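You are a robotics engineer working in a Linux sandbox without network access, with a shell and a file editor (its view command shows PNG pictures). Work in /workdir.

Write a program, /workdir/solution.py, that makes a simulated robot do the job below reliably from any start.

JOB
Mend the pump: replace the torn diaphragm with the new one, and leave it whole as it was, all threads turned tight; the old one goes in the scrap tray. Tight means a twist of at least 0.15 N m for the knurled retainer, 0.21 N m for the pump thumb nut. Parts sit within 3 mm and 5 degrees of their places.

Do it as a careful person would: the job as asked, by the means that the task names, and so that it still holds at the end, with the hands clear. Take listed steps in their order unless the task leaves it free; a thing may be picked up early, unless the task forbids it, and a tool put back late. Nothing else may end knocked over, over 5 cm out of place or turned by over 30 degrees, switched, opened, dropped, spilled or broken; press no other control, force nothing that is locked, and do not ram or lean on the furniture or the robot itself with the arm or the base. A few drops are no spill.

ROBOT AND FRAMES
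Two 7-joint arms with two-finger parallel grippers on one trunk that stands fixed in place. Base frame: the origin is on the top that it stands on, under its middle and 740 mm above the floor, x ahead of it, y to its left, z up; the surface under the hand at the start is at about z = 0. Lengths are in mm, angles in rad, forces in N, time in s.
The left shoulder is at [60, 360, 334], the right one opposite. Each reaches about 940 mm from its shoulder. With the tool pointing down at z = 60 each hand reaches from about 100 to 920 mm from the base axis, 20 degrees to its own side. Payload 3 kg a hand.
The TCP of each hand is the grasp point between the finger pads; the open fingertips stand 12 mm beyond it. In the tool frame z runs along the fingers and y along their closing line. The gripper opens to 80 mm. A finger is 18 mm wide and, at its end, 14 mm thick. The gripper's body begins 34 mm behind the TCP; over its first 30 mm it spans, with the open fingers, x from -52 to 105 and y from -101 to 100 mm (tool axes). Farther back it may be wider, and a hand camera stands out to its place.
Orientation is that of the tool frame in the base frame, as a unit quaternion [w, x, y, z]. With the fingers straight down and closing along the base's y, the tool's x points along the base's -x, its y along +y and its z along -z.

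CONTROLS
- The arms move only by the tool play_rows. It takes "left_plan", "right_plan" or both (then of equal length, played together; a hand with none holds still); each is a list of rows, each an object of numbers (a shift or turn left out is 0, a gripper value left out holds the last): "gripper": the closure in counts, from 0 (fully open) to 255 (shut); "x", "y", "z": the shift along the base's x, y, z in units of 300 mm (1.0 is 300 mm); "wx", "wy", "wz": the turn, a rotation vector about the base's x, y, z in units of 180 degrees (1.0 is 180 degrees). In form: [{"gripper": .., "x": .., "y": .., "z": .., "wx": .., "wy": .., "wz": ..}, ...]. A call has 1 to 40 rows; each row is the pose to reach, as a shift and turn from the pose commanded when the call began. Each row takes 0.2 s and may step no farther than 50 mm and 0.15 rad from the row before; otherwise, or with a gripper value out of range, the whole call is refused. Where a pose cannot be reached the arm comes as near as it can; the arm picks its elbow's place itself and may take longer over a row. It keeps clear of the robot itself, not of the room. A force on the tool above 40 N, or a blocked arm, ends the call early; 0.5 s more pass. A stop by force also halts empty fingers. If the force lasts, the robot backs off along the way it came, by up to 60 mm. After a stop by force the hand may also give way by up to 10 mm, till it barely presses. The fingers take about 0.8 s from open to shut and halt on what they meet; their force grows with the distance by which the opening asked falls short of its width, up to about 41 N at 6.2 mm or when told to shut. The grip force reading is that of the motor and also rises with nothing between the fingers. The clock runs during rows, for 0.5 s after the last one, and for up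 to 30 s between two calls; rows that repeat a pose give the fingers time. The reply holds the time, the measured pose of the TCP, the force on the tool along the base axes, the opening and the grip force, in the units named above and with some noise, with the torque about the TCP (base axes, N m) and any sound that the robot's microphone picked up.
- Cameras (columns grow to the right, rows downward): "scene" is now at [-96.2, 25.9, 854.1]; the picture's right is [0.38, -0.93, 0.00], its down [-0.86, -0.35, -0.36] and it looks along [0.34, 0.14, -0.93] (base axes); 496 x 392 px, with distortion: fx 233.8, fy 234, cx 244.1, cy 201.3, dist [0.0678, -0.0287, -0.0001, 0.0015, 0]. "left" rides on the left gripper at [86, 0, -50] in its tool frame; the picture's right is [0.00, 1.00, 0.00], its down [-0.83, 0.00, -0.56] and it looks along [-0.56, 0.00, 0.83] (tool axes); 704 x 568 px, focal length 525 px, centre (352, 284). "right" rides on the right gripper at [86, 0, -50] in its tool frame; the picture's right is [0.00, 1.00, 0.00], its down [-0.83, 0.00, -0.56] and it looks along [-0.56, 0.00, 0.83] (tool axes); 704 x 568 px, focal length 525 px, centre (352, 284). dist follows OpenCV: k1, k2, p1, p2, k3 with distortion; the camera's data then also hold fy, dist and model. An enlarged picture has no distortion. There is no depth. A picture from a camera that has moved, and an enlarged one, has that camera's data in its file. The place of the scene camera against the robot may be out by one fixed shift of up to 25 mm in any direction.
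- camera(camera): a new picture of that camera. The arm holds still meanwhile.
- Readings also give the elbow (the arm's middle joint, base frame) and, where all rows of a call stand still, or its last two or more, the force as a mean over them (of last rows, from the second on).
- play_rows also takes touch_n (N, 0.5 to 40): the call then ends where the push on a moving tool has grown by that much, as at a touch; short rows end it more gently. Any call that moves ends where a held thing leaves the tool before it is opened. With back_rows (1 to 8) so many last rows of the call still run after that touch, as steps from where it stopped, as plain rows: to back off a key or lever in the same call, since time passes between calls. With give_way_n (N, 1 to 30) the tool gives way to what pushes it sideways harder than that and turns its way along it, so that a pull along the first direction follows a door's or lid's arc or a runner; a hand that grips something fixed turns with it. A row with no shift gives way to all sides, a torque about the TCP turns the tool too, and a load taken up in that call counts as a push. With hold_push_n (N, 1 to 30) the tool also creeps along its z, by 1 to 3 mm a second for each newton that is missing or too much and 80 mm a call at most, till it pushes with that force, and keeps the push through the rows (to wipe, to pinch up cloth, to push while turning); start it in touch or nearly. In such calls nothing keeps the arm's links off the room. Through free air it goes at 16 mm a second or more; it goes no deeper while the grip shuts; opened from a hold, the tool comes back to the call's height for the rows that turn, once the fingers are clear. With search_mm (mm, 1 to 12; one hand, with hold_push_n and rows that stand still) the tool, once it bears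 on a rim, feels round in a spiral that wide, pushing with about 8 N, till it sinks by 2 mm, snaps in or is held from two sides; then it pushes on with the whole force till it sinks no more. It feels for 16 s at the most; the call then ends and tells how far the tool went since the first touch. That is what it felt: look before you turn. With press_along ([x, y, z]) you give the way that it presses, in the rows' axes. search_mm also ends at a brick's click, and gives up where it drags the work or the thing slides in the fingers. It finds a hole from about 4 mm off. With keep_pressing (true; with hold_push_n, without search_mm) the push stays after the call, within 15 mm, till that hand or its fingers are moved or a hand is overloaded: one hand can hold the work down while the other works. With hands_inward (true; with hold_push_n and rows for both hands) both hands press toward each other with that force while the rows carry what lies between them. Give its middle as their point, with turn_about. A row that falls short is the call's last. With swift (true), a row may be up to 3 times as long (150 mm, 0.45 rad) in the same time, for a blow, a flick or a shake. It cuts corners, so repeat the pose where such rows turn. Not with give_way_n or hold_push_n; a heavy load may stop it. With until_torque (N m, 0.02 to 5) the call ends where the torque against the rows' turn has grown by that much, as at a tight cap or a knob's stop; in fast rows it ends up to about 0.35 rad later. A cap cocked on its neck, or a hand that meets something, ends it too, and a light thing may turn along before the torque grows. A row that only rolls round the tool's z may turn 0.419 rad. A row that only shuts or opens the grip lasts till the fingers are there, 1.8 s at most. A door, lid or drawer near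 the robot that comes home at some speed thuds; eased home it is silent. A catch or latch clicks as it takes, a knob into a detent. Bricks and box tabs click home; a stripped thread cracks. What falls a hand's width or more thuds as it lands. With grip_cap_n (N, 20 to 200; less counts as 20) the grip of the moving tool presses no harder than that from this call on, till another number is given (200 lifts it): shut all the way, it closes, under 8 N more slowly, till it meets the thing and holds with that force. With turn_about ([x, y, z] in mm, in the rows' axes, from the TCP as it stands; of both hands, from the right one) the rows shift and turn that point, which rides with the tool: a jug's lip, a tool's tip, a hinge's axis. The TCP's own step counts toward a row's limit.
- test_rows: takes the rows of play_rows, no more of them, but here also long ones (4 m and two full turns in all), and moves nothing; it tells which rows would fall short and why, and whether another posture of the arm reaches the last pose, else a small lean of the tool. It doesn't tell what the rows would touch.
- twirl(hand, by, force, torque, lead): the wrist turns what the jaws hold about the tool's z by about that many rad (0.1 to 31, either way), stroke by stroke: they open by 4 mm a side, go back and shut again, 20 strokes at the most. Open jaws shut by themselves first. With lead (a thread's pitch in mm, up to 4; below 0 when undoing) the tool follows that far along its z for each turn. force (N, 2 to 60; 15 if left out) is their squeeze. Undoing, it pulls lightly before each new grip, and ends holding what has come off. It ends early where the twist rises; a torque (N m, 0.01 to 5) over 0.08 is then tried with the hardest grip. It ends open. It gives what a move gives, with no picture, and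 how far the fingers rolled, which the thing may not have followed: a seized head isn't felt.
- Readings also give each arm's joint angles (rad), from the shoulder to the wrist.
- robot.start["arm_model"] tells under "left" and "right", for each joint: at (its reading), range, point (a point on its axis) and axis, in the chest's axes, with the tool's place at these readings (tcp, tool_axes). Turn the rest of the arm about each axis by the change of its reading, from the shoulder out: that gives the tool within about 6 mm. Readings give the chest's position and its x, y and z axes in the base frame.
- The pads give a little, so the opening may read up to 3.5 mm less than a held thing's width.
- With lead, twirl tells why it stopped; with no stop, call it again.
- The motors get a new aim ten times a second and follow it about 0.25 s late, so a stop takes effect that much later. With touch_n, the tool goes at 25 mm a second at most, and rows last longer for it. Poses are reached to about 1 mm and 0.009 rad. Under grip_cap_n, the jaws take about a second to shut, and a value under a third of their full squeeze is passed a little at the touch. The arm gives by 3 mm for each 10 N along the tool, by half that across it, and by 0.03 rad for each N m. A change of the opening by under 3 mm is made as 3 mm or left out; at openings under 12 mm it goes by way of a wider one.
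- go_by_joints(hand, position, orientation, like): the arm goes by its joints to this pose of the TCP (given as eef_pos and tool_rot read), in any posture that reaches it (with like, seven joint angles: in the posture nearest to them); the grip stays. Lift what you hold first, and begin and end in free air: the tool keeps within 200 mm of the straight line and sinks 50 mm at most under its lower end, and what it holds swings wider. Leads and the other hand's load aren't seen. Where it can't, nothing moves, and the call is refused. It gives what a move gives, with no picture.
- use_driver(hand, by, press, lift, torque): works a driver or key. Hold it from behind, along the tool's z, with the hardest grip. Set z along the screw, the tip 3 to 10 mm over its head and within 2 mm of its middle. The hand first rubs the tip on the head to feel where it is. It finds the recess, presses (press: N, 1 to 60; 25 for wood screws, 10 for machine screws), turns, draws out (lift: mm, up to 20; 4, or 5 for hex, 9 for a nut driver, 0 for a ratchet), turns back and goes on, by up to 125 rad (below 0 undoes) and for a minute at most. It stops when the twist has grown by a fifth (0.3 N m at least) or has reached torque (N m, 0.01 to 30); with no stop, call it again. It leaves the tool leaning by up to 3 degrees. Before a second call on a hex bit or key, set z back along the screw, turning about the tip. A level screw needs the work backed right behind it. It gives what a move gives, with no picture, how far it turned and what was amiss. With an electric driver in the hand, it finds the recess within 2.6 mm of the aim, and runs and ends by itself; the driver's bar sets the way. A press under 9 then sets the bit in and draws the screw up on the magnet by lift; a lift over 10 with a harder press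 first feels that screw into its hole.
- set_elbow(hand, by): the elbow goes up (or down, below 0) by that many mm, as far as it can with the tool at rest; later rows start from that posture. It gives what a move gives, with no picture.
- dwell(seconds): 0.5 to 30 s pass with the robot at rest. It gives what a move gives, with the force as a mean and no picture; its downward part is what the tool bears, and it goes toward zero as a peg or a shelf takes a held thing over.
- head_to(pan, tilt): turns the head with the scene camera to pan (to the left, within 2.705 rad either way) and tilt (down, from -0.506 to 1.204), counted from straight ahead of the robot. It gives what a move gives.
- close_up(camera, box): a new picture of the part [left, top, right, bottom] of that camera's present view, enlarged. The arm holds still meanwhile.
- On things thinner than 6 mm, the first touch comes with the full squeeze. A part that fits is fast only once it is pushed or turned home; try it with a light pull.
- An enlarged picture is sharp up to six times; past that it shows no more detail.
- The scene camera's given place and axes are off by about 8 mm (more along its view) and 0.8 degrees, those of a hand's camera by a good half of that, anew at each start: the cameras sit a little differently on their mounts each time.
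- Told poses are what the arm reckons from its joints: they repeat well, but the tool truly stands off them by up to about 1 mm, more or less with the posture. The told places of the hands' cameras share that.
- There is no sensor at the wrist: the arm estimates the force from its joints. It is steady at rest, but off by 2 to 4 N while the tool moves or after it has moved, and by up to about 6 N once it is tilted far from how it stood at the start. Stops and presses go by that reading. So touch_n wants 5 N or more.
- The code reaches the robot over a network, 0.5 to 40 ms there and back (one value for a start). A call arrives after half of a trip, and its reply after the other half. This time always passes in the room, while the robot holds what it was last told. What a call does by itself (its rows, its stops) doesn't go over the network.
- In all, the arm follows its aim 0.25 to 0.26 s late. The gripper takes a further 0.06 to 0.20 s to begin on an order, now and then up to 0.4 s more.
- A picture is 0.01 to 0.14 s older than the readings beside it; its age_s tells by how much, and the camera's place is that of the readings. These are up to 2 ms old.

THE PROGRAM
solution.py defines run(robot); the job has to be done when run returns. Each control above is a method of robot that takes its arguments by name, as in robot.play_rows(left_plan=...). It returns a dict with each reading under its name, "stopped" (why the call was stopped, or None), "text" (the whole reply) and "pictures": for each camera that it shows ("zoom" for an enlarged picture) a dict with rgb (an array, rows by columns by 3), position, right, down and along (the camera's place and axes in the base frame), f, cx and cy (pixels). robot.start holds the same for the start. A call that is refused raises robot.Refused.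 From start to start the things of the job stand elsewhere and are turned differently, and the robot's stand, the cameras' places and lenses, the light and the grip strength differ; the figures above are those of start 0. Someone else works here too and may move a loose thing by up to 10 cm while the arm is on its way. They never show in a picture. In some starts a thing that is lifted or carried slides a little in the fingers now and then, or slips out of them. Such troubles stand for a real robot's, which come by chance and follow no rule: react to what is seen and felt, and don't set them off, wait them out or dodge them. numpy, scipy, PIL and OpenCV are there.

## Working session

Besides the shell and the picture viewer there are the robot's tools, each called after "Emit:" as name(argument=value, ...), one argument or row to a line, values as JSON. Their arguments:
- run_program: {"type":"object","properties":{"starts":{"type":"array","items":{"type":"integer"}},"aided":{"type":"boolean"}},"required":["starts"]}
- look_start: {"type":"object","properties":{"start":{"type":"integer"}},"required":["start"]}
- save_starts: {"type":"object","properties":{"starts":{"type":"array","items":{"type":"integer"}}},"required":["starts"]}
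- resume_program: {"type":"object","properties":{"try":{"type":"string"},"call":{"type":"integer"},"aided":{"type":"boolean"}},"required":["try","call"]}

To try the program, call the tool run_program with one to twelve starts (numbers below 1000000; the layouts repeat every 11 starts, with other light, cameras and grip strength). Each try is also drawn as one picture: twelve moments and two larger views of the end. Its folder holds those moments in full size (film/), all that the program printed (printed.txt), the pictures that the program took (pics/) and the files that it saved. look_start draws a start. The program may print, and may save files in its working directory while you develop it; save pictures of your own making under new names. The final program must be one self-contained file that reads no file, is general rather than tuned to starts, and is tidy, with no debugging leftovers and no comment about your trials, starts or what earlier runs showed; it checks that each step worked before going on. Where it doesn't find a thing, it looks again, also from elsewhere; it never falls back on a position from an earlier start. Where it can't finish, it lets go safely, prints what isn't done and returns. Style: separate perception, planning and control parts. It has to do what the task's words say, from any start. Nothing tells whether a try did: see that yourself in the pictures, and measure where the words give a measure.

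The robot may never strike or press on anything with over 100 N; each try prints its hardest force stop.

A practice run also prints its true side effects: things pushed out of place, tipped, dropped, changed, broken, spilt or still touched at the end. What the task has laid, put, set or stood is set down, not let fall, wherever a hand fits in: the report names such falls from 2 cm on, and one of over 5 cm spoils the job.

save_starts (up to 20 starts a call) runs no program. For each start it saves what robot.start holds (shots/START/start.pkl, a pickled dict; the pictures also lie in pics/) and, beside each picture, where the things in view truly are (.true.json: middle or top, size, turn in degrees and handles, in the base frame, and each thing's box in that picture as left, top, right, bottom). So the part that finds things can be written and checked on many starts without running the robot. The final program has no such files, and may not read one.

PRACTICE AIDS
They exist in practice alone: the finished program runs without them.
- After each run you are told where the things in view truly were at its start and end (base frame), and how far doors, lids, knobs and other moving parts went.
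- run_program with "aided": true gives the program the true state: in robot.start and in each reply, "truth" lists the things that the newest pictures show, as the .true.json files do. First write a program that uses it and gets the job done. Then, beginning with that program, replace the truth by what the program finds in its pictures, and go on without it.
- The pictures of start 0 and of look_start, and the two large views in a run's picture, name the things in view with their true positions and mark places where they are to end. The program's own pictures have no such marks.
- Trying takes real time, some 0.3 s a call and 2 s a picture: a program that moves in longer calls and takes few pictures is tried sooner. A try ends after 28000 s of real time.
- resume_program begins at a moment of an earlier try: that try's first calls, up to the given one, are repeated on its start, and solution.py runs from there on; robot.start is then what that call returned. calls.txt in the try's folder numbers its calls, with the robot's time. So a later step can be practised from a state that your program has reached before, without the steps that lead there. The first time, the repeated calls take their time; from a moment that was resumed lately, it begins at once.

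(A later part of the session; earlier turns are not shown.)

Emit:
run_program(
  starts=[100,101,102,103,104,105,106,107,108,109,110,111],
)

```text
start 100: the program ran to its end; ended at 1251 s after 586 calls; force stops 0; side effects: none; picture: runs/036_start100/film.png
truly, at the start (base frame, mm): pump body middle [144.0, 142.0, 71.0], turned -76.0 degrees; new diaphragm middle [160.0, 484.0, 22.0], turned -108.0 degrees; chamber plate middle [133.0, 185.0, 90.0], turned -76.0 degrees; valve plate middle [133.0, 185.0, 102.0], turned -76.0 degrees; head gasket middle [133.0, 185.0, 109.0], turned -76.0 degrees; pump head middle [123.0, 183.0, 121.0], turned -76.0 degrees; pump thumb nut middle [123.0, 228.0, 139.0], turned -76.0 degrees; pump thumb nut middle [144.0, 143.0, 139.0], turned -76.0 degrees; pump leaflet middle [478.0, 218.0, 133.0], turned -80.0 degrees; blue hose plug middle [426.0, 692.0, 15.0], turned -179.0 degrees; green hose plug middle [460.0, 692.0, 15.0], turned -179.0 degrees; blue hose plug middle [388.0, 692.0, 15.0], turned -177.0 degrees; green hose plug middle [498.0, 692.0, 15.0], turned 0.0 degrees; red hose plug middle [354.0, 692.0, 15.0], turned -180.0 degrees
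truly, at the end (base frame, mm): pump body middle [143.0, 140.0, 71.0], turned -76.0 degrees; new diaphragm middle [134.0, 183.0, 80.0], turned 3.0 degrees; chamber plate middle [133.0, 184.0, 90.0], turned -77.0 degrees; valve plate middle [133.0, 184.0, 102.0], turned -76.0 degrees; head gasket middle [133.0, 183.0, 109.0], turned -76.0 degrees; pump head middle [123.0, 181.0, 121.0], turned -76.0 degrees; knurled retainer middle [133.0, 184.0, 88.0], turned -32.0 degrees; pump thumb nut middle [122.0, 226.0, 139.0], turned -125.0 degrees; pump thumb nut middle [143.0, 141.0, 139.0], turned -12.0 degrees; teal t-shirt middle [353.0, -387.0, 36.0], its own corners (two of the hem, then the upper outer ends) [[357.0, -466.0, 5.0], [349.0, -394.0, 5.0], [451.0, -338.0, 5.0], [276.0, -442.0, 5.0]], the middle of its top edge [376.0, -303.0, 9.0], 20% lying open; soft goods tote middle [362.0, -390.0, 45.0], turned -90.0 degrees; red hose plug middle [354.0, 692.0, 15.0], turned -180.0 degrees; blue hose plug middle [388.0, 692.0, 15.0], turned -177.0 degrees; blue hose plug middle [426.0, 692.0, 15.0], turned -179.0 degrees; green hose plug middle [460.0, 692.0, 15.0], turned -179.0 degrees; sensor hose board middle [362.0, 766.0, 4.0], turned -90.0 degrees
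The pump is mended.

start 101: the program ran to its end; ended at 1633 s after 1790 calls; force stops 1, the hardest at 49 N; side effects: none; picture: runs/036_start101/film.png
truly, at the start (base frame, mm): pump body middle [176.0, 100.0, 71.0], turned -60.0 degrees; chamber plate middle [154.0, 139.0, 90.0], turned -60.0 degrees; head gasket middle [154.0, 139.0, 109.0], turned -60.0 degrees; pump head middle [145.0, 134.0, 121.0], turned -60.0 degrees; pump thumb nut middle [132.0, 177.0, 139.0], turned -60.0 degrees; pump thumb nut middle [175.0, 101.0, 139.0], turned -60.0 degrees; pump scrap top [136.0, -129.0, 4.0], turned -119.0 degrees; pump leaflet middle [480.0, 223.0, 133.0], turned -79.0 degrees
truly, at the end (base frame, mm): pump body middle [287.0, -24.0, 71.0], turned -52.0 degrees; chamber plate middle [542.0, -153.0, 41.0], turned -86.0 degrees; valve plate middle [528.0, -159.0, 29.0], turned -93.0 degrees; head gasket middle [529.0, -160.0, 22.0], turned -93.0 degrees; pump head middle [518.0, -160.0, 10.0], turned -93.0 degrees; knurled retainer middle [156.0, -332.0, 14.0], turned -138.0 degrees; pump thumb nut middle [455.0, -110.0, 9.0], turned -92.0 degrees; pump thumb nut middle [376.0, -170.0, 9.0], turned -110.0 degrees; torn diaphragm middle [260.0, 11.0, 80.0], turned -52.0 degrees; pump scrap top [136.0, -129.0, 4.0], turned -119.0 degrees; teal t-shirt middle [359.0, -380.0, 36.0], its own corners (two of the hem, then the upper outer ends) [[363.0, -460.0, 5.0], [356.0, -387.0, 5.0], [457.0, -331.0, 5.0], [282.0, -436.0, 5.0]], the middle of its top edge [382.0, -296.0, 9.0], 21% lying open; soft goods tote middle [369.0, -384.0, 45.0], turned -90.0 degrees; red hose plug middle [316.0, 692.0, 15.0], turned 0.0 degrees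; red hose plug middle [354.0, 692.0, 15.0], turned -180.0 degrees; yellow hose plug middle [282.0, 692.0, 15.0], turned -178.0 degrees; blue hose plug middle [388.0, 692.0, 15.0], turned -177.0 degrees
Trouble: the retainer slipped out of the fingers.
Trouble: the right arm did not get there: stopped in row 2 (right hand): the arm was blocked (hand on something outside); the commanded pose is now the measured one.
Trouble: the right arm did not get there: stopped in row 5 (right hand): the force on the tool passed its limit at 49 N (the readings are from after the stop); the commanded pose is now the measured one.
Trouble: the right arm did not get there: stopped in row 3 (right hand): the arm was blocked (hand on something outside); the commanded pose is now the measured one.
Trouble: the retainer slipped out of the fingers.
Trouble: the fingers met something on their way down.
Trouble: the right arm does not reach [ 157. -333.   13.].
Trouble: the right arm does not reach [ 153. -366.   14.].
Trouble: the right arm does not reach [ 156. -367.   22.].
Trouble: the right arm does not reach [ 157. -333.   13.].
Trouble: the right arm does not reach [ 157. -333.   13.].
Trouble: the right arm does not reach [ 157. -333.   13.].
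Trouble: the right arm does not reach [ 157. -333.   13.].
Trouble: the right arm does not reach [ 157. -333.   13.].
Trouble: the right arm does not reach [ 157. -333.   13.].
Trouble: the right arm does not reach [ 157. -333.   13.].
Giving up: that went wrong too often.  Not done: take off the retainer; scrap the torn diaphragm; fetch the new diaphragm; fit the new diaphragm; fit the retainer; fit the chamber plate; fit the valve plate; fit the head gasket; fit the pump head; fit the thumb nut; fit the thumb nut; check the twist of the thumb nut; check the twist of the thumb nut; put the pump back in its place.

start 102: the program ran to its end; ended at 1480 s after 880 calls; force stops 0; side effects: none; picture: runs/036_start102/film.png
truly, at the start (base frame, mm): pump body middle [226.0, 144.0, 71.0], turned -47.0 degrees; new diaphragm middle [234.0, 503.0, 22.0], turned -76.0 degrees; chamber plate middle [195.0, 177.0, 90.0], turned -47.0 degrees; valve plate middle [195.0, 177.0, 102.0], turned -47.0 degrees; head gasket middle [195.0, 177.0, 109.0], turned -47.0 degrees; pump head middle [188.0, 170.0, 121.0], turned -47.0 degrees; pump thumb nut middle [165.0, 209.0, 139.0], turned -47.0 degrees; pump thumb nut middle [225.0, 145.0, 139.0], turned -47.0 degrees; pump leaflet middle [505.0, 194.0, 133.0], turned -94.0 degrees; green hose plug middle [460.0, 692.0, 15.0], turned -179.0 degrees; green hose plug middle [498.0, 692.0, 15.0], turned 0.0 degrees; blue hose plug middle [426.0, 692.0, 15.0], turned -179.0 degrees; blue hose plug middle [388.0, 692.0, 15.0], turned -177.0 degrees; red hose plug middle [354.0, 692.0, 15.0], turned -180.0 degrees; spares board middle [190.0, 534.0, 14.0], turned -76.0 degrees
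truly, at the end (base frame, mm): pump body middle [229.0, 67.0, 71.0], turned -62.0 degrees; new diaphragm middle [207.0, 107.0, 80.0], turned 104.0 degrees; chamber plate middle [208.0, 107.0, 90.0], turned -62.0 degrees; valve plate middle [209.0, 107.0, 102.0], turned -62.0 degrees; head gasket middle [399.0, -130.0, 22.0], turned -90.0 degrees; pump head middle [389.0, -128.0, 10.0], turned -90.0 degrees; pump thumb nut middle [352.0, -170.0, 9.0], turned -108.0 degrees; pump thumb nut middle [288.0, -99.0, 9.0], turned -109.0 degrees; teal t-shirt middle [353.0, -387.0, 36.0], its own corners (two of the hem, then the upper outer ends) [[357.0, -466.0, 5.0], [349.0, -394.0, 5.0], [451.0, -338.0, 5.0], [276.0, -442.0, 5.0]], the middle of its top edge [376.0, -303.0, 9.0], 20% lying open; soft goods tote middle [362.0, -390.0, 45.0], turned -90.0 degrees; blue hose plug middle [388.0, 692.0, 15.0], turned -177.0 degrees; blue hose plug middle [426.0, 692.0, 15.0], turned -179.0 degrees; green hose plug middle [460.0, 692.0, 15.0], turned -179.0 degrees; spares board middle [190.0, 534.0, 14.0], turned -76.0 degrees; sensor hose board middle [362.0, 766.0, 4.0], turned -90.0 degrees; red hose middle [335.0, 784.0, 11.0]
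Trouble: the head gasket has shifted in the fingers.
Trouble: the head gasket has shifted in the fingers.
Trouble: the head gasket has shifted in the fingers.
Trouble: the head gasket has shifted in the fingers.
Trouble: the head gasket has shifted in the fingers.
Trouble: the head gasket has shifted in the fingers.
Trouble: the head gasket has shifted in the fingers.
Trouble: the head gasket has shifted in the fingers.
Trouble: the head gasket has shifted in the fingers.
Trouble: the head gasket has shifted in the fingers.
Trouble: the head gasket has shifted in the fingers.
Trouble: the head gasket has shifted in the fingers.
Trouble: the head gasket has shifted in the fingers.
Trouble: the head gasket has shifted in the fingers.
Trouble: the head gasket has shifted in the fingers.
Trouble: the head gasket has shifted in the fingers.
Giving up: that went wrong too often.  Not done: fit the head gasket; fit the pump head; fit the thumb nut; fit the thumb nut; check the twist of the thumb nut; check the twist of the thumb nut; put the pump back in its place.

start 103: the program ran to its end; ended at 1572 s after 709 calls; force stops 1, the hardest at 40 N; side effects: none; picture: runs/036_start103/film.png
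truly, at the start (base frame, mm): pump body middle [112.0, 191.0, 71.0], turned -150.0 degrees; new diaphragm middle [182.0, 499.0, 22.0], turned -94.0 degrees; chamber plate middle [151.0, 214.0, 90.0], turned -150.0 degrees; valve plate middle [151.0, 214.0, 102.0], turned -150.0 degrees; head gasket middle [151.0, 214.0, 109.0], turned -150.0 degrees; pump head middle [146.0, 223.0, 121.0], turned -150.0 degrees; pump thumb nut middle [189.0, 236.0, 139.0], turned -150.0 degrees; pump thumb nut middle [113.0, 192.0, 139.0], turned -150.0 degrees; pump scrap top [184.0, -112.0, 4.0], turned -73.0 degrees; pump leaflet middle [488.0, 170.0, 133.0], turned -90.0 degrees; blue hose plug middle [426.0, 692.0, 15.0], turned -179.0 degrees; blue hose plug middle [388.0, 692.0, 15.0], turned -177.0 degrees; green hose plug middle [460.0, 692.0, 15.0], turned -179.0 degrees; green hose plug middle [498.0, 692.0, 15.0], turned 0.0 degrees
truly, at the end (base frame, mm): pump body middle [110.0, 192.0, 71.0], turned -150.0 degrees; new diaphragm middle [149.0, 213.0, 80.0], turned 36.0 degrees; chamber plate middle [149.0, 214.0, 90.0], turned -151.0 degrees; valve plate middle [149.0, 214.0, 102.0], turned -151.0 degrees; head gasket middle [149.0, 214.0, 109.0], turned -151.0 degrees; pump head middle [144.0, 223.0, 121.0], turned -151.0 degrees; knurled retainer middle [149.0, 214.0, 88.0], turned -47.0 degrees; pump thumb nut middle [187.0, 236.0, 139.0], turned 170.0 degrees; pump thumb nut middle [111.0, 192.0, 139.0], turned -84.0 degrees; torn diaphragm middle [189.0, -103.0, 6.0], turned -151.0 degrees; pump scrap top [184.0, -112.0, 4.0], turned -73.0 degrees; teal t-shirt middle [353.0, -387.0, 36.0], its own corners (two of the hem, then the upper outer ends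) [[357.0, -466.0, 5.0], [349.0, -394.0, 5.0], [451.0, -338.0, 5.0], [276.0, -442.0, 5.0]], the middle of its top edge [376.0, -303.0, 9.0], 20% lying open; soft goods tote middle [362.0, -390.0, 45.0], turned -90.0 degrees; blue hose plug middle [388.0, 692.0, 15.0], turned -177.0 degrees; blue hose plug middle [426.0, 692.0, 15.0], turned -179.0 degrees; green hose plug middle [460.0, 692.0, 15.0], turned -179.0 degrees
Trouble: the right arm did not get there: stopped in row 3 (right hand): the force on the tool passed its limit at 40 N (the readings are from after the stop); the commanded pose is now the measured one.
The pump is mended.

start 104: the program ran to its end; ended at 1335 s after 641 calls; force stops 0; side effects: none; picture: runs/036_start104/film.png
truly, at the start (base frame, mm): pump body middle [161.0, 175.0, 71.0], turned -106.0 degrees; new diaphragm middle [232.0, 508.0, 22.0], turned -86.0 degrees; chamber plate middle [173.0, 218.0, 90.0], turned -106.0 degrees; valve plate middle [173.0, 218.0, 102.0], turned -106.0 degrees; head gasket middle [173.0, 218.0, 109.0], turned -106.0 degrees; pump head middle [164.0, 221.0, 121.0], turned -106.0 degrees; pump thumb nut middle [186.0, 260.0, 139.0], turned -106.0 degrees; pump thumb nut middle [161.0, 176.0, 139.0], turned -106.0 degrees; pump scrap top [144.0, -67.0, 4.0], turned -100.0 degrees; pump leaflet middle [443.0, 269.0, 133.0], turned -84.0 degrees
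truly, at the end (base frame, mm): pump body middle [159.0, 173.0, 71.0], turned -107.0 degrees; new diaphragm middle [172.0, 216.0, 80.0], turned -152.0 degrees; chamber plate middle [172.0, 217.0, 90.0], turned -107.0 degrees; valve plate middle [172.0, 216.0, 102.0], turned -108.0 degrees; head gasket middle [172.0, 216.0, 109.0], turned -107.0 degrees; pump head middle [162.0, 218.0, 121.0], turned -107.0 degrees; pump thumb nut middle [185.0, 258.0, 139.0], turned 66.0 degrees; pump thumb nut middle [160.0, 174.0, 140.0], turned 13.0 degrees; torn diaphragm middle [139.0, -60.0, 6.0], turned 175.0 degrees; pump scrap top [137.0, -70.0, 4.0], turned -98.0 degrees; teal t-shirt middle [353.0, -337.0, 36.0], its own corners (two of the hem, then the upper outer ends) [[357.0, -416.0, 5.0], [349.0, -344.0, 5.0], [451.0, -288.0, 5.0], [276.0, -392.0, 5.0]], the middle of its top edge [376.0, -253.0, 9.0], 20% lying open; soft goods tote middle [362.0, -340.0, 45.0], turned -90.0 degrees; blue hose plug middle [388.0, 742.0, 15.0], turned -177.0 degrees; blue hose plug middle [426.0, 742.0, 15.0], turned -179.0 degrees; spares board middle [193.0, 546.0, 14.0], turned -86.0 degrees; green hose plug middle [460.0, 742.0, 15.0], turned -179.0 degrees
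Trouble: the thumb nut is not as expected.
The pump is mended.

start 105: the program ran to its end; ended at 1621 s after 797 calls; force stops 0; side effects: none; picture: runs/036_start105/film.png
truly, at the start (base frame, mm): pump body middle [206.0, 155.0, 71.0], turned -52.0 degrees; chamber plate middle [178.0, 190.0, 90.0], turned -52.0 degrees; valve plate middle [178.0, 190.0, 102.0], turned -52.0 degrees; head gasket middle [178.0, 190.0, 109.0], turned -52.0 degrees; pump head middle [170.0, 184.0, 121.0], turned -52.0 degrees; pump thumb nut middle [151.0, 224.0, 139.0], turned -52.0 degrees; pump thumb nut middle [205.0, 155.0, 139.0], turned -52.0 degrees; pump scrap top [140.0, -116.0, 4.0], turned -93.0 degrees; pump leaflet middle [485.0, 188.0, 133.0], turned -86.0 degrees
truly, at the end (base frame, mm): pump body middle [204.0, 154.0, 71.0], turned -52.0 degrees; new diaphragm middle [176.0, 189.0, 80.0], turned 62.0 degrees; chamber plate middle [176.0, 189.0, 90.0], turned -52.0 degrees; valve plate middle [176.0, 189.0, 102.0], turned -52.0 degrees; head gasket middle [176.0, 189.0, 109.0], turned -52.0 degrees; pump head middle [169.0, 183.0, 121.0], turned -52.0 degrees; knurled retainer middle [177.0, 190.0, 88.0], turned -57.0 degrees; pump thumb nut middle [150.0, 224.0, 139.0], turned -78.0 degrees; pump thumb nut middle [204.0, 155.0, 139.0], turned 15.0 degrees; torn diaphragm middle [142.0, -107.0, 6.0], turned 172.0 degrees; pump scrap top [140.0, -116.0, 4.0], turned -93.0 degrees; teal t-shirt middle [353.0, -387.0, 36.0], its own corners (two of the hem, then the upper outer ends) [[358.0, -466.0, 5.0], [349.0, -394.0, 5.0], [451.0, -338.0, 5.0], [276.0, -442.0, 5.0]], the middle of its top edge [376.0, -303.0, 9.0],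 20% lying open; soft goods tote middle [362.0, -390.0, 45.0], turned -90.0 degrees; red hose plug middle [354.0, 692.0, 15.0], turned -180.0 degrees; blue hose plug middle [388.0, 692.0, 15.0], turned -177.0 degrees; blue hose plug middle [426.0, 692.0, 15.0], turned -179.0 degrees
Trouble: the retainer slipped out of the fingers.
Trouble: the fingers shut to 18 mm, not 26 mm.
Trouble: the fingers met something on their way down.
Trouble: the fingers met something on their way down.
The pump is mended.

start 106: the program ran to its end; ended at 1769 s after 972 calls; force stops 0; side effects: none; picture: runs/036_start106/film.png
truly, at the start (base frame, mm): pump body middle [147.0, 150.0, 71.0], turned -99.0 degrees; new diaphragm middle [195.0, 464.0, 22.0], turned -103.0 degrees; chamber plate middle [154.0, 195.0, 90.0], turned -99.0 degrees; valve plate middle [154.0, 195.0, 102.0], turned -99.0 degrees; head gasket middle [154.0, 195.0, 109.0], turned -99.0 degrees; pump head middle [144.0, 196.0, 121.0], turned -99.0 degrees; pump thumb nut middle [160.0, 238.0, 139.0], turned -99.0 degrees; pump thumb nut middle [147.0, 151.0, 139.0], turned -99.0 degrees; pump scrap top [155.0, -106.0, 4.0], turned -70.0 degrees; pump leaflet middle [505.0, 158.0, 133.0], turned -84.0 degrees; blue hose plug middle [388.0, 692.0, 15.0], turned -177.0 degrees; red hose plug middle [354.0, 692.0, 15.0], turned -180.0 degrees; blue hose plug middle [426.0, 692.0, 15.0], turned -179.0 degrees; green hose plug middle [460.0, 692.0, 15.0], turned -179.0 degrees; green hose plug middle [498.0, 692.0, 15.0], turned 0.0 degrees; sensor hose board middle [362.0, 765.0, 4.0], turned -90.0 degrees
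truly, at the end (base frame, mm): pump body middle [145.0, 149.0, 71.0], turned -99.0 degrees; new diaphragm middle [152.0, 194.0, 80.0], turned 130.0 degrees; chamber plate middle [152.0, 193.0, 90.0], turned -99.0 degrees; valve plate middle [153.0, 193.0, 102.0], turned -99.0 degrees; head gasket middle [153.0, 193.0, 109.0], turned -99.0 degrees; pump head middle [142.0, 194.0, 121.0], turned -99.0 degrees; pump thumb nut middle [160.0, 237.0, 139.0], turned -162.0 degrees; pump thumb nut middle [146.0, 150.0, 140.0], turned -157.0 degrees; torn diaphragm middle [158.0, -98.0, 6.0], turned -145.0 degrees; pump scrap top [155.0, -106.0, 4.0], turned -70.0 degrees; teal t-shirt middle [353.0, -387.0, 36.0], its own corners (two of the hem, then the upper outer ends) [[357.0, -467.0, 5.0], [349.0, -394.0, 5.0], [451.0, -338.0, 5.0], [276.0, -442.0, 5.0]], the middle of its top edge [376.0, -303.0, 9.0], 20% lying open; soft goods tote middle [362.0, -390.0, 45.0], turned -90.0 degrees; red hose plug middle [316.0, 692.0, 15.0], turned 0.0 degrees; red hose plug middle [354.0, 692.0, 15.0], turned -180.0 degrees; blue hose plug middle [388.0, 692.0, 15.0], turned -177.0 degrees; blue hose plug middle [426.0, 692.0, 15.0], turned -179.0 degrees
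Trouble: the head gasket has shifted in the fingers.
Trouble: the head gasket has shifted in the fingers.
Trouble: the head gasket has shifted in the fingers.
Trouble: the head gasket has shifted in the fingers.
Trouble: the head gasket has shifted in the fingers.
Trouble: the head gasket has shifted in the fingers.
Trouble: the head gasket has shifted in the fingers.
Trouble: the head gasket has shifted in the fingers.
Trouble: the head gasket has shifted in the fingers.
Trouble: the head gasket has shifted in the fingers.
Trouble: the head gasket has shifted in the fingers.
Trouble: the head gasket has shifted in the fingers.
The pump is mended.

start 107: the program ran to its end; ended at 1463 s after 780 calls; force stops 0; side effects: none; picture: runs/036_start107/film.png
truly, at the start (base frame, mm): pump body middle [235.0, 79.0, 71.0], turned -83.0 degrees; new diaphragm middle [208.0, 511.0, 22.0], turned -66.0 degrees; chamber plate middle [229.0, 124.0, 90.0], turned -83.0 degrees; head gasket middle [229.0, 124.0, 109.0], turned -83.0 degrees; pump head middle [219.0, 122.0, 121.0], turned -83.0 degrees; pump thumb nut middle [224.0, 167.0, 139.0], turned -83.0 degrees; pump thumb nut middle [235.0, 80.0, 139.0], turned -83.0 degrees; pump scrap top [127.0, -140.0, 4.0], turned -90.0 degrees; pump leaflet middle [498.0, 214.0, 133.0], turned -78.0 degrees
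truly, at the end (base frame, mm): pump body middle [234.0, 78.0, 71.0], turned -82.0 degrees; new diaphragm middle [227.0, 123.0, 80.0], turned -92.0 degrees; chamber plate middle [228.0, 123.0, 90.0], turned -83.0 degrees; valve plate middle [228.0, 123.0, 102.0], turned -83.0 degrees; head gasket middle [228.0, 123.0, 109.0], turned -82.0 degrees; pump head middle [218.0, 122.0, 121.0], turned -83.0 degrees; pump thumb nut middle [222.0, 167.0, 139.0], turned -113.0 degrees; pump thumb nut middle [234.0, 79.0, 139.0], turned -16.0 degrees; torn diaphragm middle [126.0, -131.0, 6.0], turned -167.0 degrees; pump scrap top [127.0, -140.0, 4.0], turned -90.0 degrees; teal t-shirt middle [353.0, -388.0, 36.0], its own corners (two of the hem, then the upper outer ends) [[357.0, -467.0, 5.0], [349.0, -395.0, 5.0], [451.0, -339.0, 5.0], [276.0, -443.0, 5.0]], the middle of its top edge [376.0, -304.0, 9.0], 20% lying open; soft goods tote middle [362.0, -391.0, 45.0], turned -90.0 degrees; red hose plug middle [316.0, 692.0, 15.0], turned 0.0 degrees; red hose plug middle [354.0, 692.0, 15.0], turned -180.0 degrees; yellow hose plug middle [282.0, 692.0, 15.0], turned -178.0 degrees; blue hose plug middle [388.0, 692.0, 15.0], turned -177.0 degrees
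Trouble: the fingers shut to 18 mm, not 26 mm.
Trouble: the fingers met something on their way down.
Trouble: the retainer had to be shoved into the open.
The pump is mended.

start 108: the program ran to its end; ended at 1293 s after 612 calls; force stops 0; side effects: none; picture: runs/036_start108/film.png
truly, at the start (base frame, mm): pump body middle [187.0, 120.0, 71.0], turned -120.0 degrees; new diaphragm middle [221.0, 490.0, 22.0], turned -97.0 degrees; chamber plate middle [210.0, 159.0, 90.0], turned -120.0 degrees; valve plate middle [210.0, 159.0, 102.0], turned -120.0 degrees; head gasket middle [210.0, 159.0, 109.0], turned -120.0 degrees; pump head middle [201.0, 164.0, 121.0], turned -120.0 degrees; pump thumb nut middle [232.0, 197.0, 139.0], turned -120.0 degrees; pump thumb nut middle [188.0, 120.0, 139.0], turned -120.0 degrees; pump scrap top [151.0, -109.0, 4.0], turned -106.0 degrees; pump leaflet middle [498.0, 192.0, 133.0], turned -87.0 degrees; blue hose plug middle [388.0, 692.0, 15.0], turned -177.0 degrees; blue hose plug middle [426.0, 692.0, 15.0], turned -179.0 degrees; red hose plug middle [354.0, 692.0, 15.0], turned -180.0 degrees; green hose plug middle [460.0, 692.0, 15.0], turned -179.0 degrees; green hose plug middle [498.0, 692.0, 15.0], turned 0.0 degrees; spares board middle [191.0, 534.0, 14.0], turned -97.0 degrees
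truly, at the end (base frame, mm): pump body middle [187.0, 120.0, 71.0], turned -119.0 degrees; new diaphragm middle [209.0, 159.0, 80.0], turned 43.0 degrees; chamber plate middle [209.0, 159.0, 90.0], turned -120.0 degrees; valve plate middle [209.0, 159.0, 102.0], turned -120.0 degrees; head gasket middle [209.0, 159.0, 109.0], turned -119.0 degrees; pump head middle [201.0, 164.0, 121.0], turned -119.0 degrees; pump thumb nut middle [231.0, 197.0, 139.0], turned -166.0 degrees; pump thumb nut middle [188.0, 121.0, 139.0], turned -46.0 degrees; torn diaphragm middle [151.0, -101.0, 6.0], turned -146.0 degrees; pump scrap top [151.0, -109.0, 4.0], turned -106.0 degrees; teal t-shirt middle [353.0, -387.0, 36.0], its own corners (two of the hem, then the upper outer ends) [[357.0, -466.0, 5.0], [349.0, -394.0, 5.0], [451.0, -338.0, 5.0], [276.0, -442.0, 5.0]], the middle of its top edge [376.0, -303.0, 9.0], 20% lying open; soft goods tote middle [362.0, -390.0, 45.0], turned -90.0 degrees; blue hose plug middle [426.0, 692.0, 15.0], turned -179.0 degrees; green hose plug middle [460.0, 692.0, 15.0], turned -179.0 degrees; spares board middle [191.0, 535.0, 14.0], turned -97.0 degrees; sensor hose board middle [362.0, 766.0, 4.0], turned -90.0 degrees
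The pump is mended.

start 109: the program ran to its end; ended at 1315 s after 611 calls; force stops 0; side effects: none; picture: runs/036_start109/film.png
truly, at the start (base frame, mm): pump body middle [207.0, 282.0, 71.0], turned -95.0 degrees; chamber plate middle [211.0, 327.0, 90.0], turned -95.0 degrees; valve plate middle [211.0, 327.0, 102.0], turned -95.0 degrees; head gasket middle [211.0, 327.0, 109.0], turned -95.0 degrees; pump head middle [201.0, 328.0, 121.0], turned -95.0 degrees; pump thumb nut middle [215.0, 371.0, 139.0], turned -95.0 degrees; pump thumb nut middle [207.0, 283.0, 139.0], turned -95.0 degrees; pump scrap top [153.0, -134.0, 4.0], turned -98.0 degrees; pump leaflet middle [457.0, 220.0, 133.0], turned -93.0 degrees; yellow hose plug middle [244.0, 692.0, 15.0], turned -179.0 degrees; yellow hose middle [263.0, 783.0, 11.0]; yellow hose plug middle [282.0, 692.0, 15.0], turned -178.0 degrees; red hose plug middle [316.0, 692.0, 15.0], turned 0.0 degrees; red hose middle [335.0, 784.0, 11.0]; red hose plug middle [354.0, 692.0, 15.0], turned -180.0 degrees; sensor hose board middle [362.0, 765.0, 4.0], turned -90.0 degrees
truly, at the end (base frame, mm): pump body middle [206.0, 279.0, 71.0], turned -95.0 degrees; new diaphragm middle [210.0, 323.0, 80.0], turned 95.0 degrees; chamber plate middle [210.0, 324.0, 90.0], turned -96.0 degrees; valve plate middle [210.0, 324.0, 103.0], turned -96.0 degrees; head gasket middle [210.0, 323.0, 109.0], turned -96.0 degrees; pump head middle [200.0, 324.0, 121.0], turned -96.0 degrees; pump thumb nut middle [215.0, 368.0, 139.0], turned -171.0 degrees; pump thumb nut middle [206.0, 280.0, 140.0], turned 30.0 degrees; torn diaphragm middle [155.0, -126.0, 6.0], turned -148.0 degrees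; pump scrap top [153.0, -134.0, 4.0], turned -98.0 degrees; teal t-shirt middle [353.0, -387.0, 36.0], its own corners (two of the hem, then the upper outer ends) [[357.0, -467.0, 5.0], [349.0, -394.0, 5.0], [451.0, -338.0, 5.0], [276.0, -442.0, 5.0]], the middle of its top edge [376.0, -303.0, 9.0], 20% lying open; soft goods tote middle [362.0, -390.0, 45.0], turned -90.0 degrees; blue hose plug middle [426.0, 692.0, 15.0], turned -179.0 degrees; green hose plug middle [460.0, 692.0, 15.0], turned -179.0 degrees; sensor hose board middle [362.0, 765.0, 4.0], turned -90.0 degrees; green hose plug middle [498.0, 692.0, 15.0], turned 0.0 degrees
The pump is mended.

start 110: the program ran to its end; ended at 1505 s after 741 calls; force stops 0; side effects: none; picture: runs/036_start110/film.png
truly, at the start (base frame, mm): pump body middle [163.0, 174.0, 71.0], turned -131.0 degrees; new diaphragm middle [223.0, 505.0, 22.0], turned -86.0 degrees; chamber plate middle [192.0, 208.0, 90.0], turned -131.0 degrees; valve plate middle [192.0, 208.0, 102.0], turned -131.0 degrees; head gasket middle [192.0, 208.0, 109.0], turned -131.0 degrees; pump head middle [185.0, 214.0, 121.0], turned -131.0 degrees; pump thumb nut middle [221.0, 241.0, 139.0], turned -131.0 degrees; pump thumb nut middle [163.0, 175.0, 139.0], turned -131.0 degrees; pump scrap top [162.0, -61.0, 4.0], turned -120.0 degrees; pump leaflet middle [443.0, 209.0, 133.0], turned -76.0 degrees
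truly, at the end (base frame, mm): pump body middle [160.0, 171.0, 71.0], turned -131.0 degrees; new diaphragm middle [190.0, 204.0, 80.0], turned 50.0 degrees; chamber plate middle [190.0, 205.0, 90.0], turned -132.0 degrees; valve plate middle [190.0, 205.0, 102.0], turned -132.0 degrees; head gasket middle [190.0, 205.0, 109.0], turned -132.0 degrees; pump head middle [182.0, 212.0, 121.0], turned -132.0 degrees; knurled retainer middle [190.0, 205.0, 88.0], turned -70.0 degrees; pump thumb nut middle [219.0, 238.0, 139.0], turned 130.0 degrees; pump thumb nut middle [161.0, 172.0, 139.0], turned -64.0 degrees; teal t-shirt middle [353.0, -337.0, 36.0], its own corners (two of the hem, then the upper outer ends) [[357.0, -416.0, 5.0], [349.0, -344.0, 5.0], [451.0, -288.0, 5.0], [276.0, -392.0, 5.0]], the middle of its top edge [376.0, -253.0, 9.0], 20% lying open; soft goods tote middle [362.0, -340.0, 45.0], turned -90.0 degrees; blue hose plug middle [388.0, 742.0, 15.0], turned -177.0 degrees; blue hose plug middle [426.0, 742.0, 15.0], turned -179.0 degrees; spares board middle [185.0, 543.0, 14.0], turned -86.0 degrees; green hose plug middle [460.0, 742.0, 15.0], turned -179.0 degrees; green hose plug middle [498.0, 742.0, 15.0], turned 0.0 degrees
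Trouble: the chamber plate slipped out of the fingers.
Trouble: the pump head slipped out of the fingers.
Trouble: the pump head is held askew.
The pump is mended.

start 111: the program ran to its end; ended at 1455 s after 716 calls; force stops 0; side effects: none; picture: runs/036_start111/film.png
truly, at the start (base frame, mm): pump body middle [144.0, 142.0, 71.0], turned -76.0 degrees; chamber plate middle [133.0, 185.0, 90.0], turned -76.0 degrees; head gasket middle [133.0, 185.0, 109.0], turned -76.0 degrees; pump head middle [123.0, 183.0, 121.0], turned -76.0 degrees; pump thumb nut middle [123.0, 228.0, 139.0], turned -76.0 degrees; pump thumb nut middle [144.0, 143.0, 139.0], turned -76.0 degrees; pump scrap top [182.0, -117.0, 4.0], turned -102.0 degrees; pump leaflet middle [478.0, 218.0, 133.0], turned -80.0 degrees; red hose plug middle [316.0, 692.0, 15.0], turned 0.0 degrees; red hose plug middle [354.0, 692.0, 15.0], turned -180.0 degrees; yellow hose plug middle [282.0, 692.0, 15.0], turned -178.0 degrees; blue hose plug middle [388.0, 692.0, 15.0], turned -177.0 degrees; yellow hose plug middle [244.0, 692.0, 15.0], turned -179.0 degrees; spares board middle [139.0, 533.0, 14.0], turned -108.0 degrees; blue hose plug middle [426.0, 692.0, 15.0], turned -179.0 degrees; green hose plug middle [460.0, 692.0, 15.0], turned -179.0 degrees
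truly, at the end (base frame, mm): pump body middle [144.0, 138.0, 71.0], turned -77.0 degrees; new diaphragm middle [133.0, 182.0, 80.0], turned 2.0 degrees; chamber plate middle [133.0, 182.0, 90.0], turned -77.0 degrees; valve plate middle [134.0, 182.0, 102.0], turned -77.0 degrees; head gasket middle [134.0, 182.0, 109.0], turned -77.0 degrees; pump head middle [124.0, 179.0, 121.0], turned -77.0 degrees; knurled retainer middle [134.0, 182.0, 88.0], turned -20.0 degrees; pump thumb nut middle [124.0, 225.0, 139.0], turned -148.0 degrees; pump thumb nut middle [144.0, 139.0, 140.0], turned 6.0 degrees; torn diaphragm middle [185.0, -108.0, 6.0], turned -152.0 degrees; pump scrap top [182.0, -117.0, 4.0], turned -102.0 degrees; teal t-shirt middle [353.0, -387.0, 36.0], its own corners (two of the hem, then the upper outer ends) [[357.0, -466.0, 5.0], [349.0, -394.0, 5.0], [451.0, -338.0, 5.0], [276.0, -442.0, 5.0]], the middle of its top edge [376.0, -303.0, 9.0], 20% lying open; soft goods tote middle [362.0, -390.0, 45.0], turned -90.0 degrees; red hose plug middle [316.0, 692.0, 15.0], turned 0.0 degrees; red hose plug middle [354.0, 692.0, 15.0], turned -180.0 degrees; yellow hose plug middle [282.0, 692.0, 15.0], turned -178.0 degrees
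Trouble: the chamber plate slipped out of the fingers.
Trouble: the fingers shut to 20 mm, not 28 mm.
The pump is mended.
```

```bash
cd /workdir; ls runs/036_start102; head -c 600 runs/036_start102/calls.txt; tail -12 runs/036_start102/calls.txt | cut -c1-200; ls runs/036_start102/pics | tail -12; sed -n 1,325p src/c_percept.py
```

```text
calls.txt
film
film.png
pics
printed.txt
solution.py
1 0.1 s test_rows
2 2.2 s play_rows
3 2.3 s test_rows
4 4.4 s play_rows
5 4.5 s camera
6 4.5 s test_rows
7 6.7 s play_rows
8 6.7 s camera
9 6.8 s test_rows
10 9.3 s play_rows
11 9.3 s camera
12 20.3 s test_rows
13 25.0 s play_rows
14 26.1 s play_rows
15 26.1 s test_rows
16 26.9 s play_rows
17 28.4 s play_rows
18 30.1 s play_rows
19 35.4 s play_rows
20 37.1 s play_rows
21 38.4 s play_rows
22 41.5 s play_rows
23 42.8 s play_rows
24 44.1 s play_rows
25 46.6 s play_rows
26 46.7 s test_rows
27 49.6 s play_rows
28 49.6 s camera
29 49.7 s test_rows
30 52.6 s play_rows
31 52.6 s camera
32 52.6 s test_869 1464.4 s play_rows
870 1466.0 s play_rows
871 1468.4 s play_rows
872 1469.1 s play_rows
873 1470.2 s play_rows
874 1472.0 s play_rows
875 1472.0 s camera
876 1472.1 s test_rows
877 1474.0 s play_rows
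878 1475.3 s set_elbow
879 1475.4 s test_rows
880 1479.7 s play_rows
895_right.json
895_right.png
905_right.json
905_right.png
912_right.json
912_right.png
918_right.json
918_right.png
925_right.json
925_right.png
936_right.json
936_right.png
# --------------------------------------------------------------------------------------------
# Perception
#
# Things are found by fitting their edges to a picture of a hand camera.  A hand's frame has its
# origin at the TCP, z from the fingertips toward the wrist and x toward the camera.
# --------------------------------------------------------------------------------------------

def chroma(rgb):
    logs = np.log(rgb + 4)
    return logs[..., :2] - logs[..., 1:]


class Eye:
    """A hand camera.  `mount` is how it sits against its told place, good to `error` mm."""

    def __init__(self):
        self.mount, self.error = np.eye(4), 5.0
        self.table = None

    def learn_table(self, views):
        """Take the commonest warm colour in the pictures for that of the table."""
        colours = np.vstack([chroma(view.rgb[::4, ::4]).reshape(-1, 2) for view in views])
        colours = colours[(colours > (0.05, 0.1)).all(1)]
        self.table = np.median(colours, 0)
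        for _ in range(3):
            self.table = np.median(colours[(np.abs(colours - self.table) < (0.06, 0.1)).all(1)], 0)

    def has(self, colour, rgb):
        relative = chroma(rgb) - self.table
        return ((relative > colour[0]) & (relative < colour[1])).all(-1)


class View:
    """One picture of a hand camera, with the hand's pose and opening at that time."""

    def __init__(self, picture, eye, hand, opening):
        self.eye, self.hand, self.screens = eye, hand, []
        self.rgb = cv2.GaussianBlur(np.asarray(picture["rgb"], np.float32), (0, 0), 0.9)
        self.black = 0.3 * np.median(self.rgb[::8, ::8].mean(-1))
        self.focal = picture["f"]
        self.centre = np.array([picture["cx"], picture["cy"]]) - 0.5
        axes = np.c_[picture["right"], picture["down"], picture["along"]]
        self.told = frame(picture["position"], Rotation.from_matrix(axes).as_rotvec())
        self.open = np.zeros(self.rgb.shape[:2], np.uint8)
        self.open[3:-3, 3:-3] = 1
        slack = eye.error
        finger = lifted(box(-9 - slack, 9 + slack, -1 - slack, 15 + slack), 0) + (0, opening / 2, 0)
        finger = np.vstack([finger + (0, 0, -9.5 - slack), finger + (0, 0, 25)])
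        for side in (1, -1):
            self.paint(self.open, carry(hand, finger * (1, side, 1)), 0)

    @property
    def camera(self):
        return self.told @ self.eye.mount

    def paint(self, image, points, value, grown=0):
        """Fill the outline of a convex body's corners in an image."""
        hull = cv2.convexHull(self.project(points).round().astype(np.int32))
        cv2.fillConvexPoly(image, hull, value)
        cv2.polylines(image, [hull], True, value, 2 * grown + 1)

    def cover(self, shape, pose):
        """Leave out what a shape hides."""
        for solid in shape.solids:
            self.paint(self.open, carry(pose, solid.corners()), 0, grown=6)

    def project(self, points):
        local = carry(inverse(self.camera), points)
        return self.centre + self.focal * local[..., :2] / np.maximum(local[..., 2:], 1.0)

    @staticmethod
    def sample(image, pixels):
        grid = pixels.reshape(-1, *np.atleast_2d(pixels).shape[-2:]).astype(np.float32)
        values = cv2.remap(image, grid, None, cv2.INTER_LINEAR)
        return values.reshape(pixels.shape[:-1] + image.shape[2:])

    def shows(self, pixels):
        return self.sample(self.open, pixels) > 0

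    def pixels_per_mm(self, point):
        return self.focal / distance(point, self.camera[:3, 3])

    def behind(self, things):
        """The same view, knowing that some things may hide what is looked for."""
        view = copy(self)
        view.screens = things
        return view

    def clear(self, points):
        """Which points are in the picture, with nothing known in front of them."""
        return np.all([self.shows(self.project(points))]
                      + [thing.shows(points, self.camera[:3, 3]) for thing in self.screens], 0)

    def visible(self, shape, pose, points):
        """Which of a shape's points this picture can show."""
        return shape.shown(points, carry(inverse(pose), self.camera[:3, 3])) & self.clear(carry(pose, points))

    def coloured(self, colour, points):
        """The share of some points that have a colour; what is nearly black counts as grey."""
        if not len(points):
            return 0.0
        rgb = self.sample(self.rgb, self.project(points))
        return np.mean(self.eye.has(colour, rgb) | (rgb.mean(-1) < self.black) & (colour == GREY))


@dataclass
class Match:
    """Edge points of a shape, each with the line in a picture on which it was found."""
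    view: View
    points: np.ndarray
    normals: np.ndarray
    offsets: np.ndarray
    expected: int

    def errors(self, pose):
        return (self.view.project(carry(pose, self.points)) * self.normals).sum(1) - self.offsets


@dataclass
class Sighting:
    """Where a shape was seen; `support` is the share of its edges that the pictures bear out."""
    pose: np.ndarray
    support: float
    matches: list


def match_edges(view, shape, pose, reach):
    """Look across each edge of the shape, up to `reach` pixels, for an edge in the picture."""
    points, tangents = shape.edges(carry(inverse(pose), view.camera[:3, 3]))
    clear = view.clear(carry(pose, points))
    points, tangents = points[clear], tangents[clear]
    if len(points) < 12:
        return Match(view, np.zeros((0, 3)), np.zeros((0, 2)), np.zeros(0), 1)
    pixels = view.project(carry(pose, points))
    along = view.project(carry(pose, points + 0.1 * tangents)) - pixels
    along /= np.linalg.norm(along, axis=1)[:, None] + 1e-9
    normals = np.c_[along[:, 1], -along[:, 0]]
    steps = np.arange(-np.ceil(reach) - 1.5, np.ceil(reach) + 1.6, 0.5)
    line = pixels[:, None] + steps[None, :, None] * normals[:, None]
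    profile = np.mean([view.sample(view.rgb, line + k * along[:, None])
                       for k in (-2, -1, 0, 1, 2)], 0)
    profile /= profile.mean(1, keepdims=True) + 16
    slope = np.linalg.norm(profile[:, 2:] - profile[:, :-2], axis=2)
    before, here, after, steps = slope[:, :-2], slope[:, 1:-1], slope[:, 2:], steps[2:-2]
    peak = (here >= before) & (here > after) & (here > 0.035)
    worth = peak * np.sqrt(here) * np.exp(-(steps / reach) ** 2)
    rows, best = np.arange(len(points)), worth.argmax(1)
    before, here, after = before[rows, best], here[rows, best], after[rows, best]
    shift = steps[best] + 0.25 * (after - before) / np.maximum(2 * here - before - after, 1e-6)
    found = peak[rows, best] & view.shows(pixels + shift[:, None] * normals)
    offsets = (pixels * normals).sum(1) + shift
    return Match(view, points[found], normals[found], offsets[found], len(points))


def adjust(errors, values, spread, tolerance):
    """Robust least squares for values that are about zero within `spread`; 0 holds one fixed."""
    spread = np.array(spread, float)
    basis = np.diag(spread)[spread > 0]
    x = values[spread > 0] / spread[spread > 0]
    for _ in range(3):
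        now = errors(x @ basis)
        jacobian = np.array([errors((x + 1e-3 * e) @ basis) - now for e in np.eye(len(x))]).T / 1e-3
        weights = 0.1 / (1 + (now / tolerance) ** 2) ** 2
        x = x - np.linalg.solve(jacobian.T @ (weights[:, None] * jacobian) + np.eye(len(x)),
                                jacobian.T @ (weights * now) + x)
    return x @ basis


def fit(views, shape, guess, spread, slack):
    """Move a shape that lies within `slack` mm of its pictures onto them.

    `spread` tells how far it may shift along, and turn about, its own axes.
    """
    scale = np.mean([view.pixels_per_mm(carry(guess, (0, 0, shape.top))) for view in views])
    tolerance = max(1.0, 0.25 * scale)

    def errors(x):
        return np.concatenate([match.errors(guess @ frame(x[:3], x[3:])) for match in matches])

    change, pose = np.zeros(6), guess
    for reach in np.geomspace(max(2 * tolerance, slack * scale), 1.5 * tolerance, 5):
        matches = [match_edges(view, shape, pose, reach) for view in views]
        if len(errors(change)) < 12:
            return Sighting(guess, 0.0, matches)
        change = adjust(errors, change, spread, reach / 2)
        pose = guess @ frame(change[:3], change[3:])
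    near = np.abs(errors(change)) < tolerance
    return Sighting(pose, near.sum() / sum(match.expected for match in matches), matches)


def best_of(sightings):
    return max(filter(None, sightings), key=lambda sighting: sighting.support, default=None)


def credible(view, thing, sighting):
    face = thing.shape.face[view.visible(thing.shape, sighting.pose, thing.shape.face)]
    if sighting.support >= 0.45 and view.coloured(thing.colour, carry(sighting.pose, face)) >= 0.6:
        return sighting
    return None


def confirm(view, thing, guess, slack=2.5):
    """The thing if it stands level at about this pose, else None."""
    spread = (4, 4, 0.7 * view.eye.error, 0, 0, 0.06 if thing.period else 0)
    return credible(view, thing, fit([view], thing.shape, guess, spread, slack))


def plan_fields(view, thing, centre, half, cell):
    """Edge strength in eight directions, and the thing's colour, on a level square of cells."""
    ticks = np.arange(-half, half + 1) * cell
    x, y = np.meshgrid(centre[0] + ticks, centre[1] + ticks)
    pixels = view.project(np.dstack([x, y, np.full_like(x, centre[2])]))
    blur = max(0.3, 0.4 * cell * view.pixels_per_mm(centre))
    plan = view.sample(cv2.GaussianBlur(view.rgb, (0, 0), blur), pixels)
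    shown = cv2.erode(view.shows(pixels).astype(np.uint8), np.ones((3, 3)))
    dx, dy = (cv2.Sobel(np.log(plan + 16), cv2.CV_32F, *d, scale=0.125) for d in ((1, 0), (0, 1)))
    cos2, sin2 = (dx * dx - dy * dy).sum(2), 2 * (dx * dy).sum(2)
    strength = shown * np.hypot(cos2, sin2) / (np.hypot(cos2, sin2) + 0.06 ** 2)
    angle = np.arctan2(sin2, cos2) / 2
    edges = [cv2.GaussianBlur(strength * np.cos(angle - k * np.pi / 8) ** 8, (0, 0), 0.8)
             for k in range(8)]
    return np.array(edges + [shown * view.eye.has(thing.colour, plan)], np.float32)


def template(view, shape, pose, centre, whole):
    """Edge points, their directions (0 to 7) and inner points, as they fall on a level plane.

    Only the face, not the `whole` shape, keeps its look when it is slid far.
    """
    def flat(points):
        rays = carry(pose, points) - eye
        return (eye + rays * (centre[2] - eye[2]) / rays[:, 2:] - centre)[:, :2]

    eye = view.camera[:3, 3]
    on_face = shape.points[:, 2] == shape.top
    points, tangents = (shape.edges(carry(inverse(pose), eye)) if whole
                        else (shape.points[on_face], shape.tangents[on_face]))
    step = max(1, len(points) // (140 if whole else 70))
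    spots = flat(points[::step])
    along = flat(points[::step] + tangents[::step]) - spots
    directions = np.round(np.arctan2(along[:, 0], -along[:, 1]) * 8 / np.pi).astype(int) % 8
    return spots, directions, flat(shape.core if whole else shape.face)


def scan(views, thing, poses, centre, radius, rises=(0,), whole=True, allowed=None):
    """Slide a thing over the pictures from each of some poses that lie about a centre.

    Gives the best place for each pose as a sighting, the likeliest first.
    """
    cell = 2.0 if thing.period and not whole else 1.25
    templates = [[template(view, thing.shape, pose, centre, whole) for view in views] for pose in poses]
    span = int(radius / cell)
    margin = int(max(np.abs(spots).max() for each in templates for spots, _, _ in each) / cell) + 6
    fields = [np.stack([plan_fields(view, thing, centre + (0, 0, rise), span + margin, cell)
                        for rise in rises], 1) for view in views]
    ticks = np.arange(-span, span + 1) * cell
    shifts = np.stack(np.meshgrid(rises, ticks, ticks, indexing="ij")[::-1], -1)
    weights = allowed(centre + shifts) if allowed else 1.0

    def mean_over(field, layers, spots):
        corners = np.round(spots / cell).astype(int) + margin
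        return sum(field[layer, :, j:j + len(ticks), i:i + len(ticks)]
                   for layer, (i, j) in zip(layers, corners)) / len(spots)

    found = []
    for pose, each in zip(poses, templates):
        score = weights * sum(mean_over(field, directions, spots) * (0.2 + mean_over(field, repeat(8), inner))
                              for field, (spots, directions, inner) in zip(fields, each))
        best = np.unravel_index(score.argmax(), score.shape)
        found.append(Sighting(shifted(pose, shifts[best]), score[best] / len(views), []))
    return sorted(found, key=lambda sighting: -sighting.support)


def seek_near(view, thing, guess, radius=12.0):
    """The thing if it stands level within `radius` of this pose and is turned alike."""
    poses = [turned(guess, turn) for turn in (np.linspace(-0.07, 0.07, 5) if thing.period else [0])]
    centre = carry(guess, (0, 0, thing.shape.top))
    rises = (0, 4, -4) if view.eye.error > 2 else (0,)
    starts = [start.pose for rise in rises
              for start in scan([view], thing, poses, centre, radius, [rise])[:6 // len(rises)]]
    sighting = best_of(confirm(view, thing, start) for start in [guess] + starts)
    if sighting:
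        ray = carry(sighting.pose, (0, 0, thing.shape.top)) - view.camera[:3, 3]
        sighting.pose = shifted(sighting.pose, ray * (guess[2, 3] - sighting.pose[2, 3]) / ray[2])
    return sighting


def hints(view, thing, guess, radius, allowed=None):
    """Level poses within `radius` of a guess at which the picture looks like the thing's face."""
    period = min(thing.period, np.pi)
    poses = [turned(guess, turn) for turn in (np.arange(-period / 2, period / 2, 0.07) if period else [0])]
    return scan([view], thing, poses, carry(guess, (0, 0, thing.shape.top)), radius, [0], False, allowed)


def seek(view, thing, guess, radius):
    """The thing if it stands level within `radius` of the guess."""
    flips = (0, np.pi) if thing.period > np.pi else (0,)
    return best_of(seek_near(view, thing, turned(hint.pose, flip))
                   for hint in hints(view, thing, guess, radius)[:2] for flip in flips)


def attitudes(part):
    """The ways in which a part may be turned after a fall."""
    if part.period:
        tips = ((0, 0, 0), (0.5, 0, 0), (-0.5, 0, 0), (0, 0.3, 0), (0, -0.3, 0))
        yaws = yaw_of(part.pose) + np.arange(-part.period / 2, part.period / 2, 0.08)
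        return [level((0, 0), 0, yaw) @ frame(rotation=tip) for yaw, tip in product(yaws, tips)]
    return [leaning(level((0, 0), 0, yaw), tilt)
            for tilt in np.pi / 10 * np.arange(6 if part.reversible else 11)
            for yaw in np.linspace(0, 2 * np.pi, 1 + int(19 * np.sin(tilt)), endpoint=False)]


def squared(part, pose):
    """A fitted pose without a needless tilt or gap to the table; a round part has its y axis level."""
    tilt, middle = tilt_of(pose), part.middle_at(pose)
    if np.sin(tilt) < (0.05 if part.period else 0.1):
        yaw, tilt = yaw_of(pose if part.period else part.pose), np.pi * round(tilt / np.pi)
        middle[2] = part.shape.top / 2 if middle[2] < part.shape.top / 2 + 3 else middle[2]
    elif part.period:
        return pose
    else:
        yaw = bearing(pose[:2, 2])
    return leaning(frame(middle, (0, 0, yaw)), tilt) @ frame((0, 0, -part.shape.top / 2))
```

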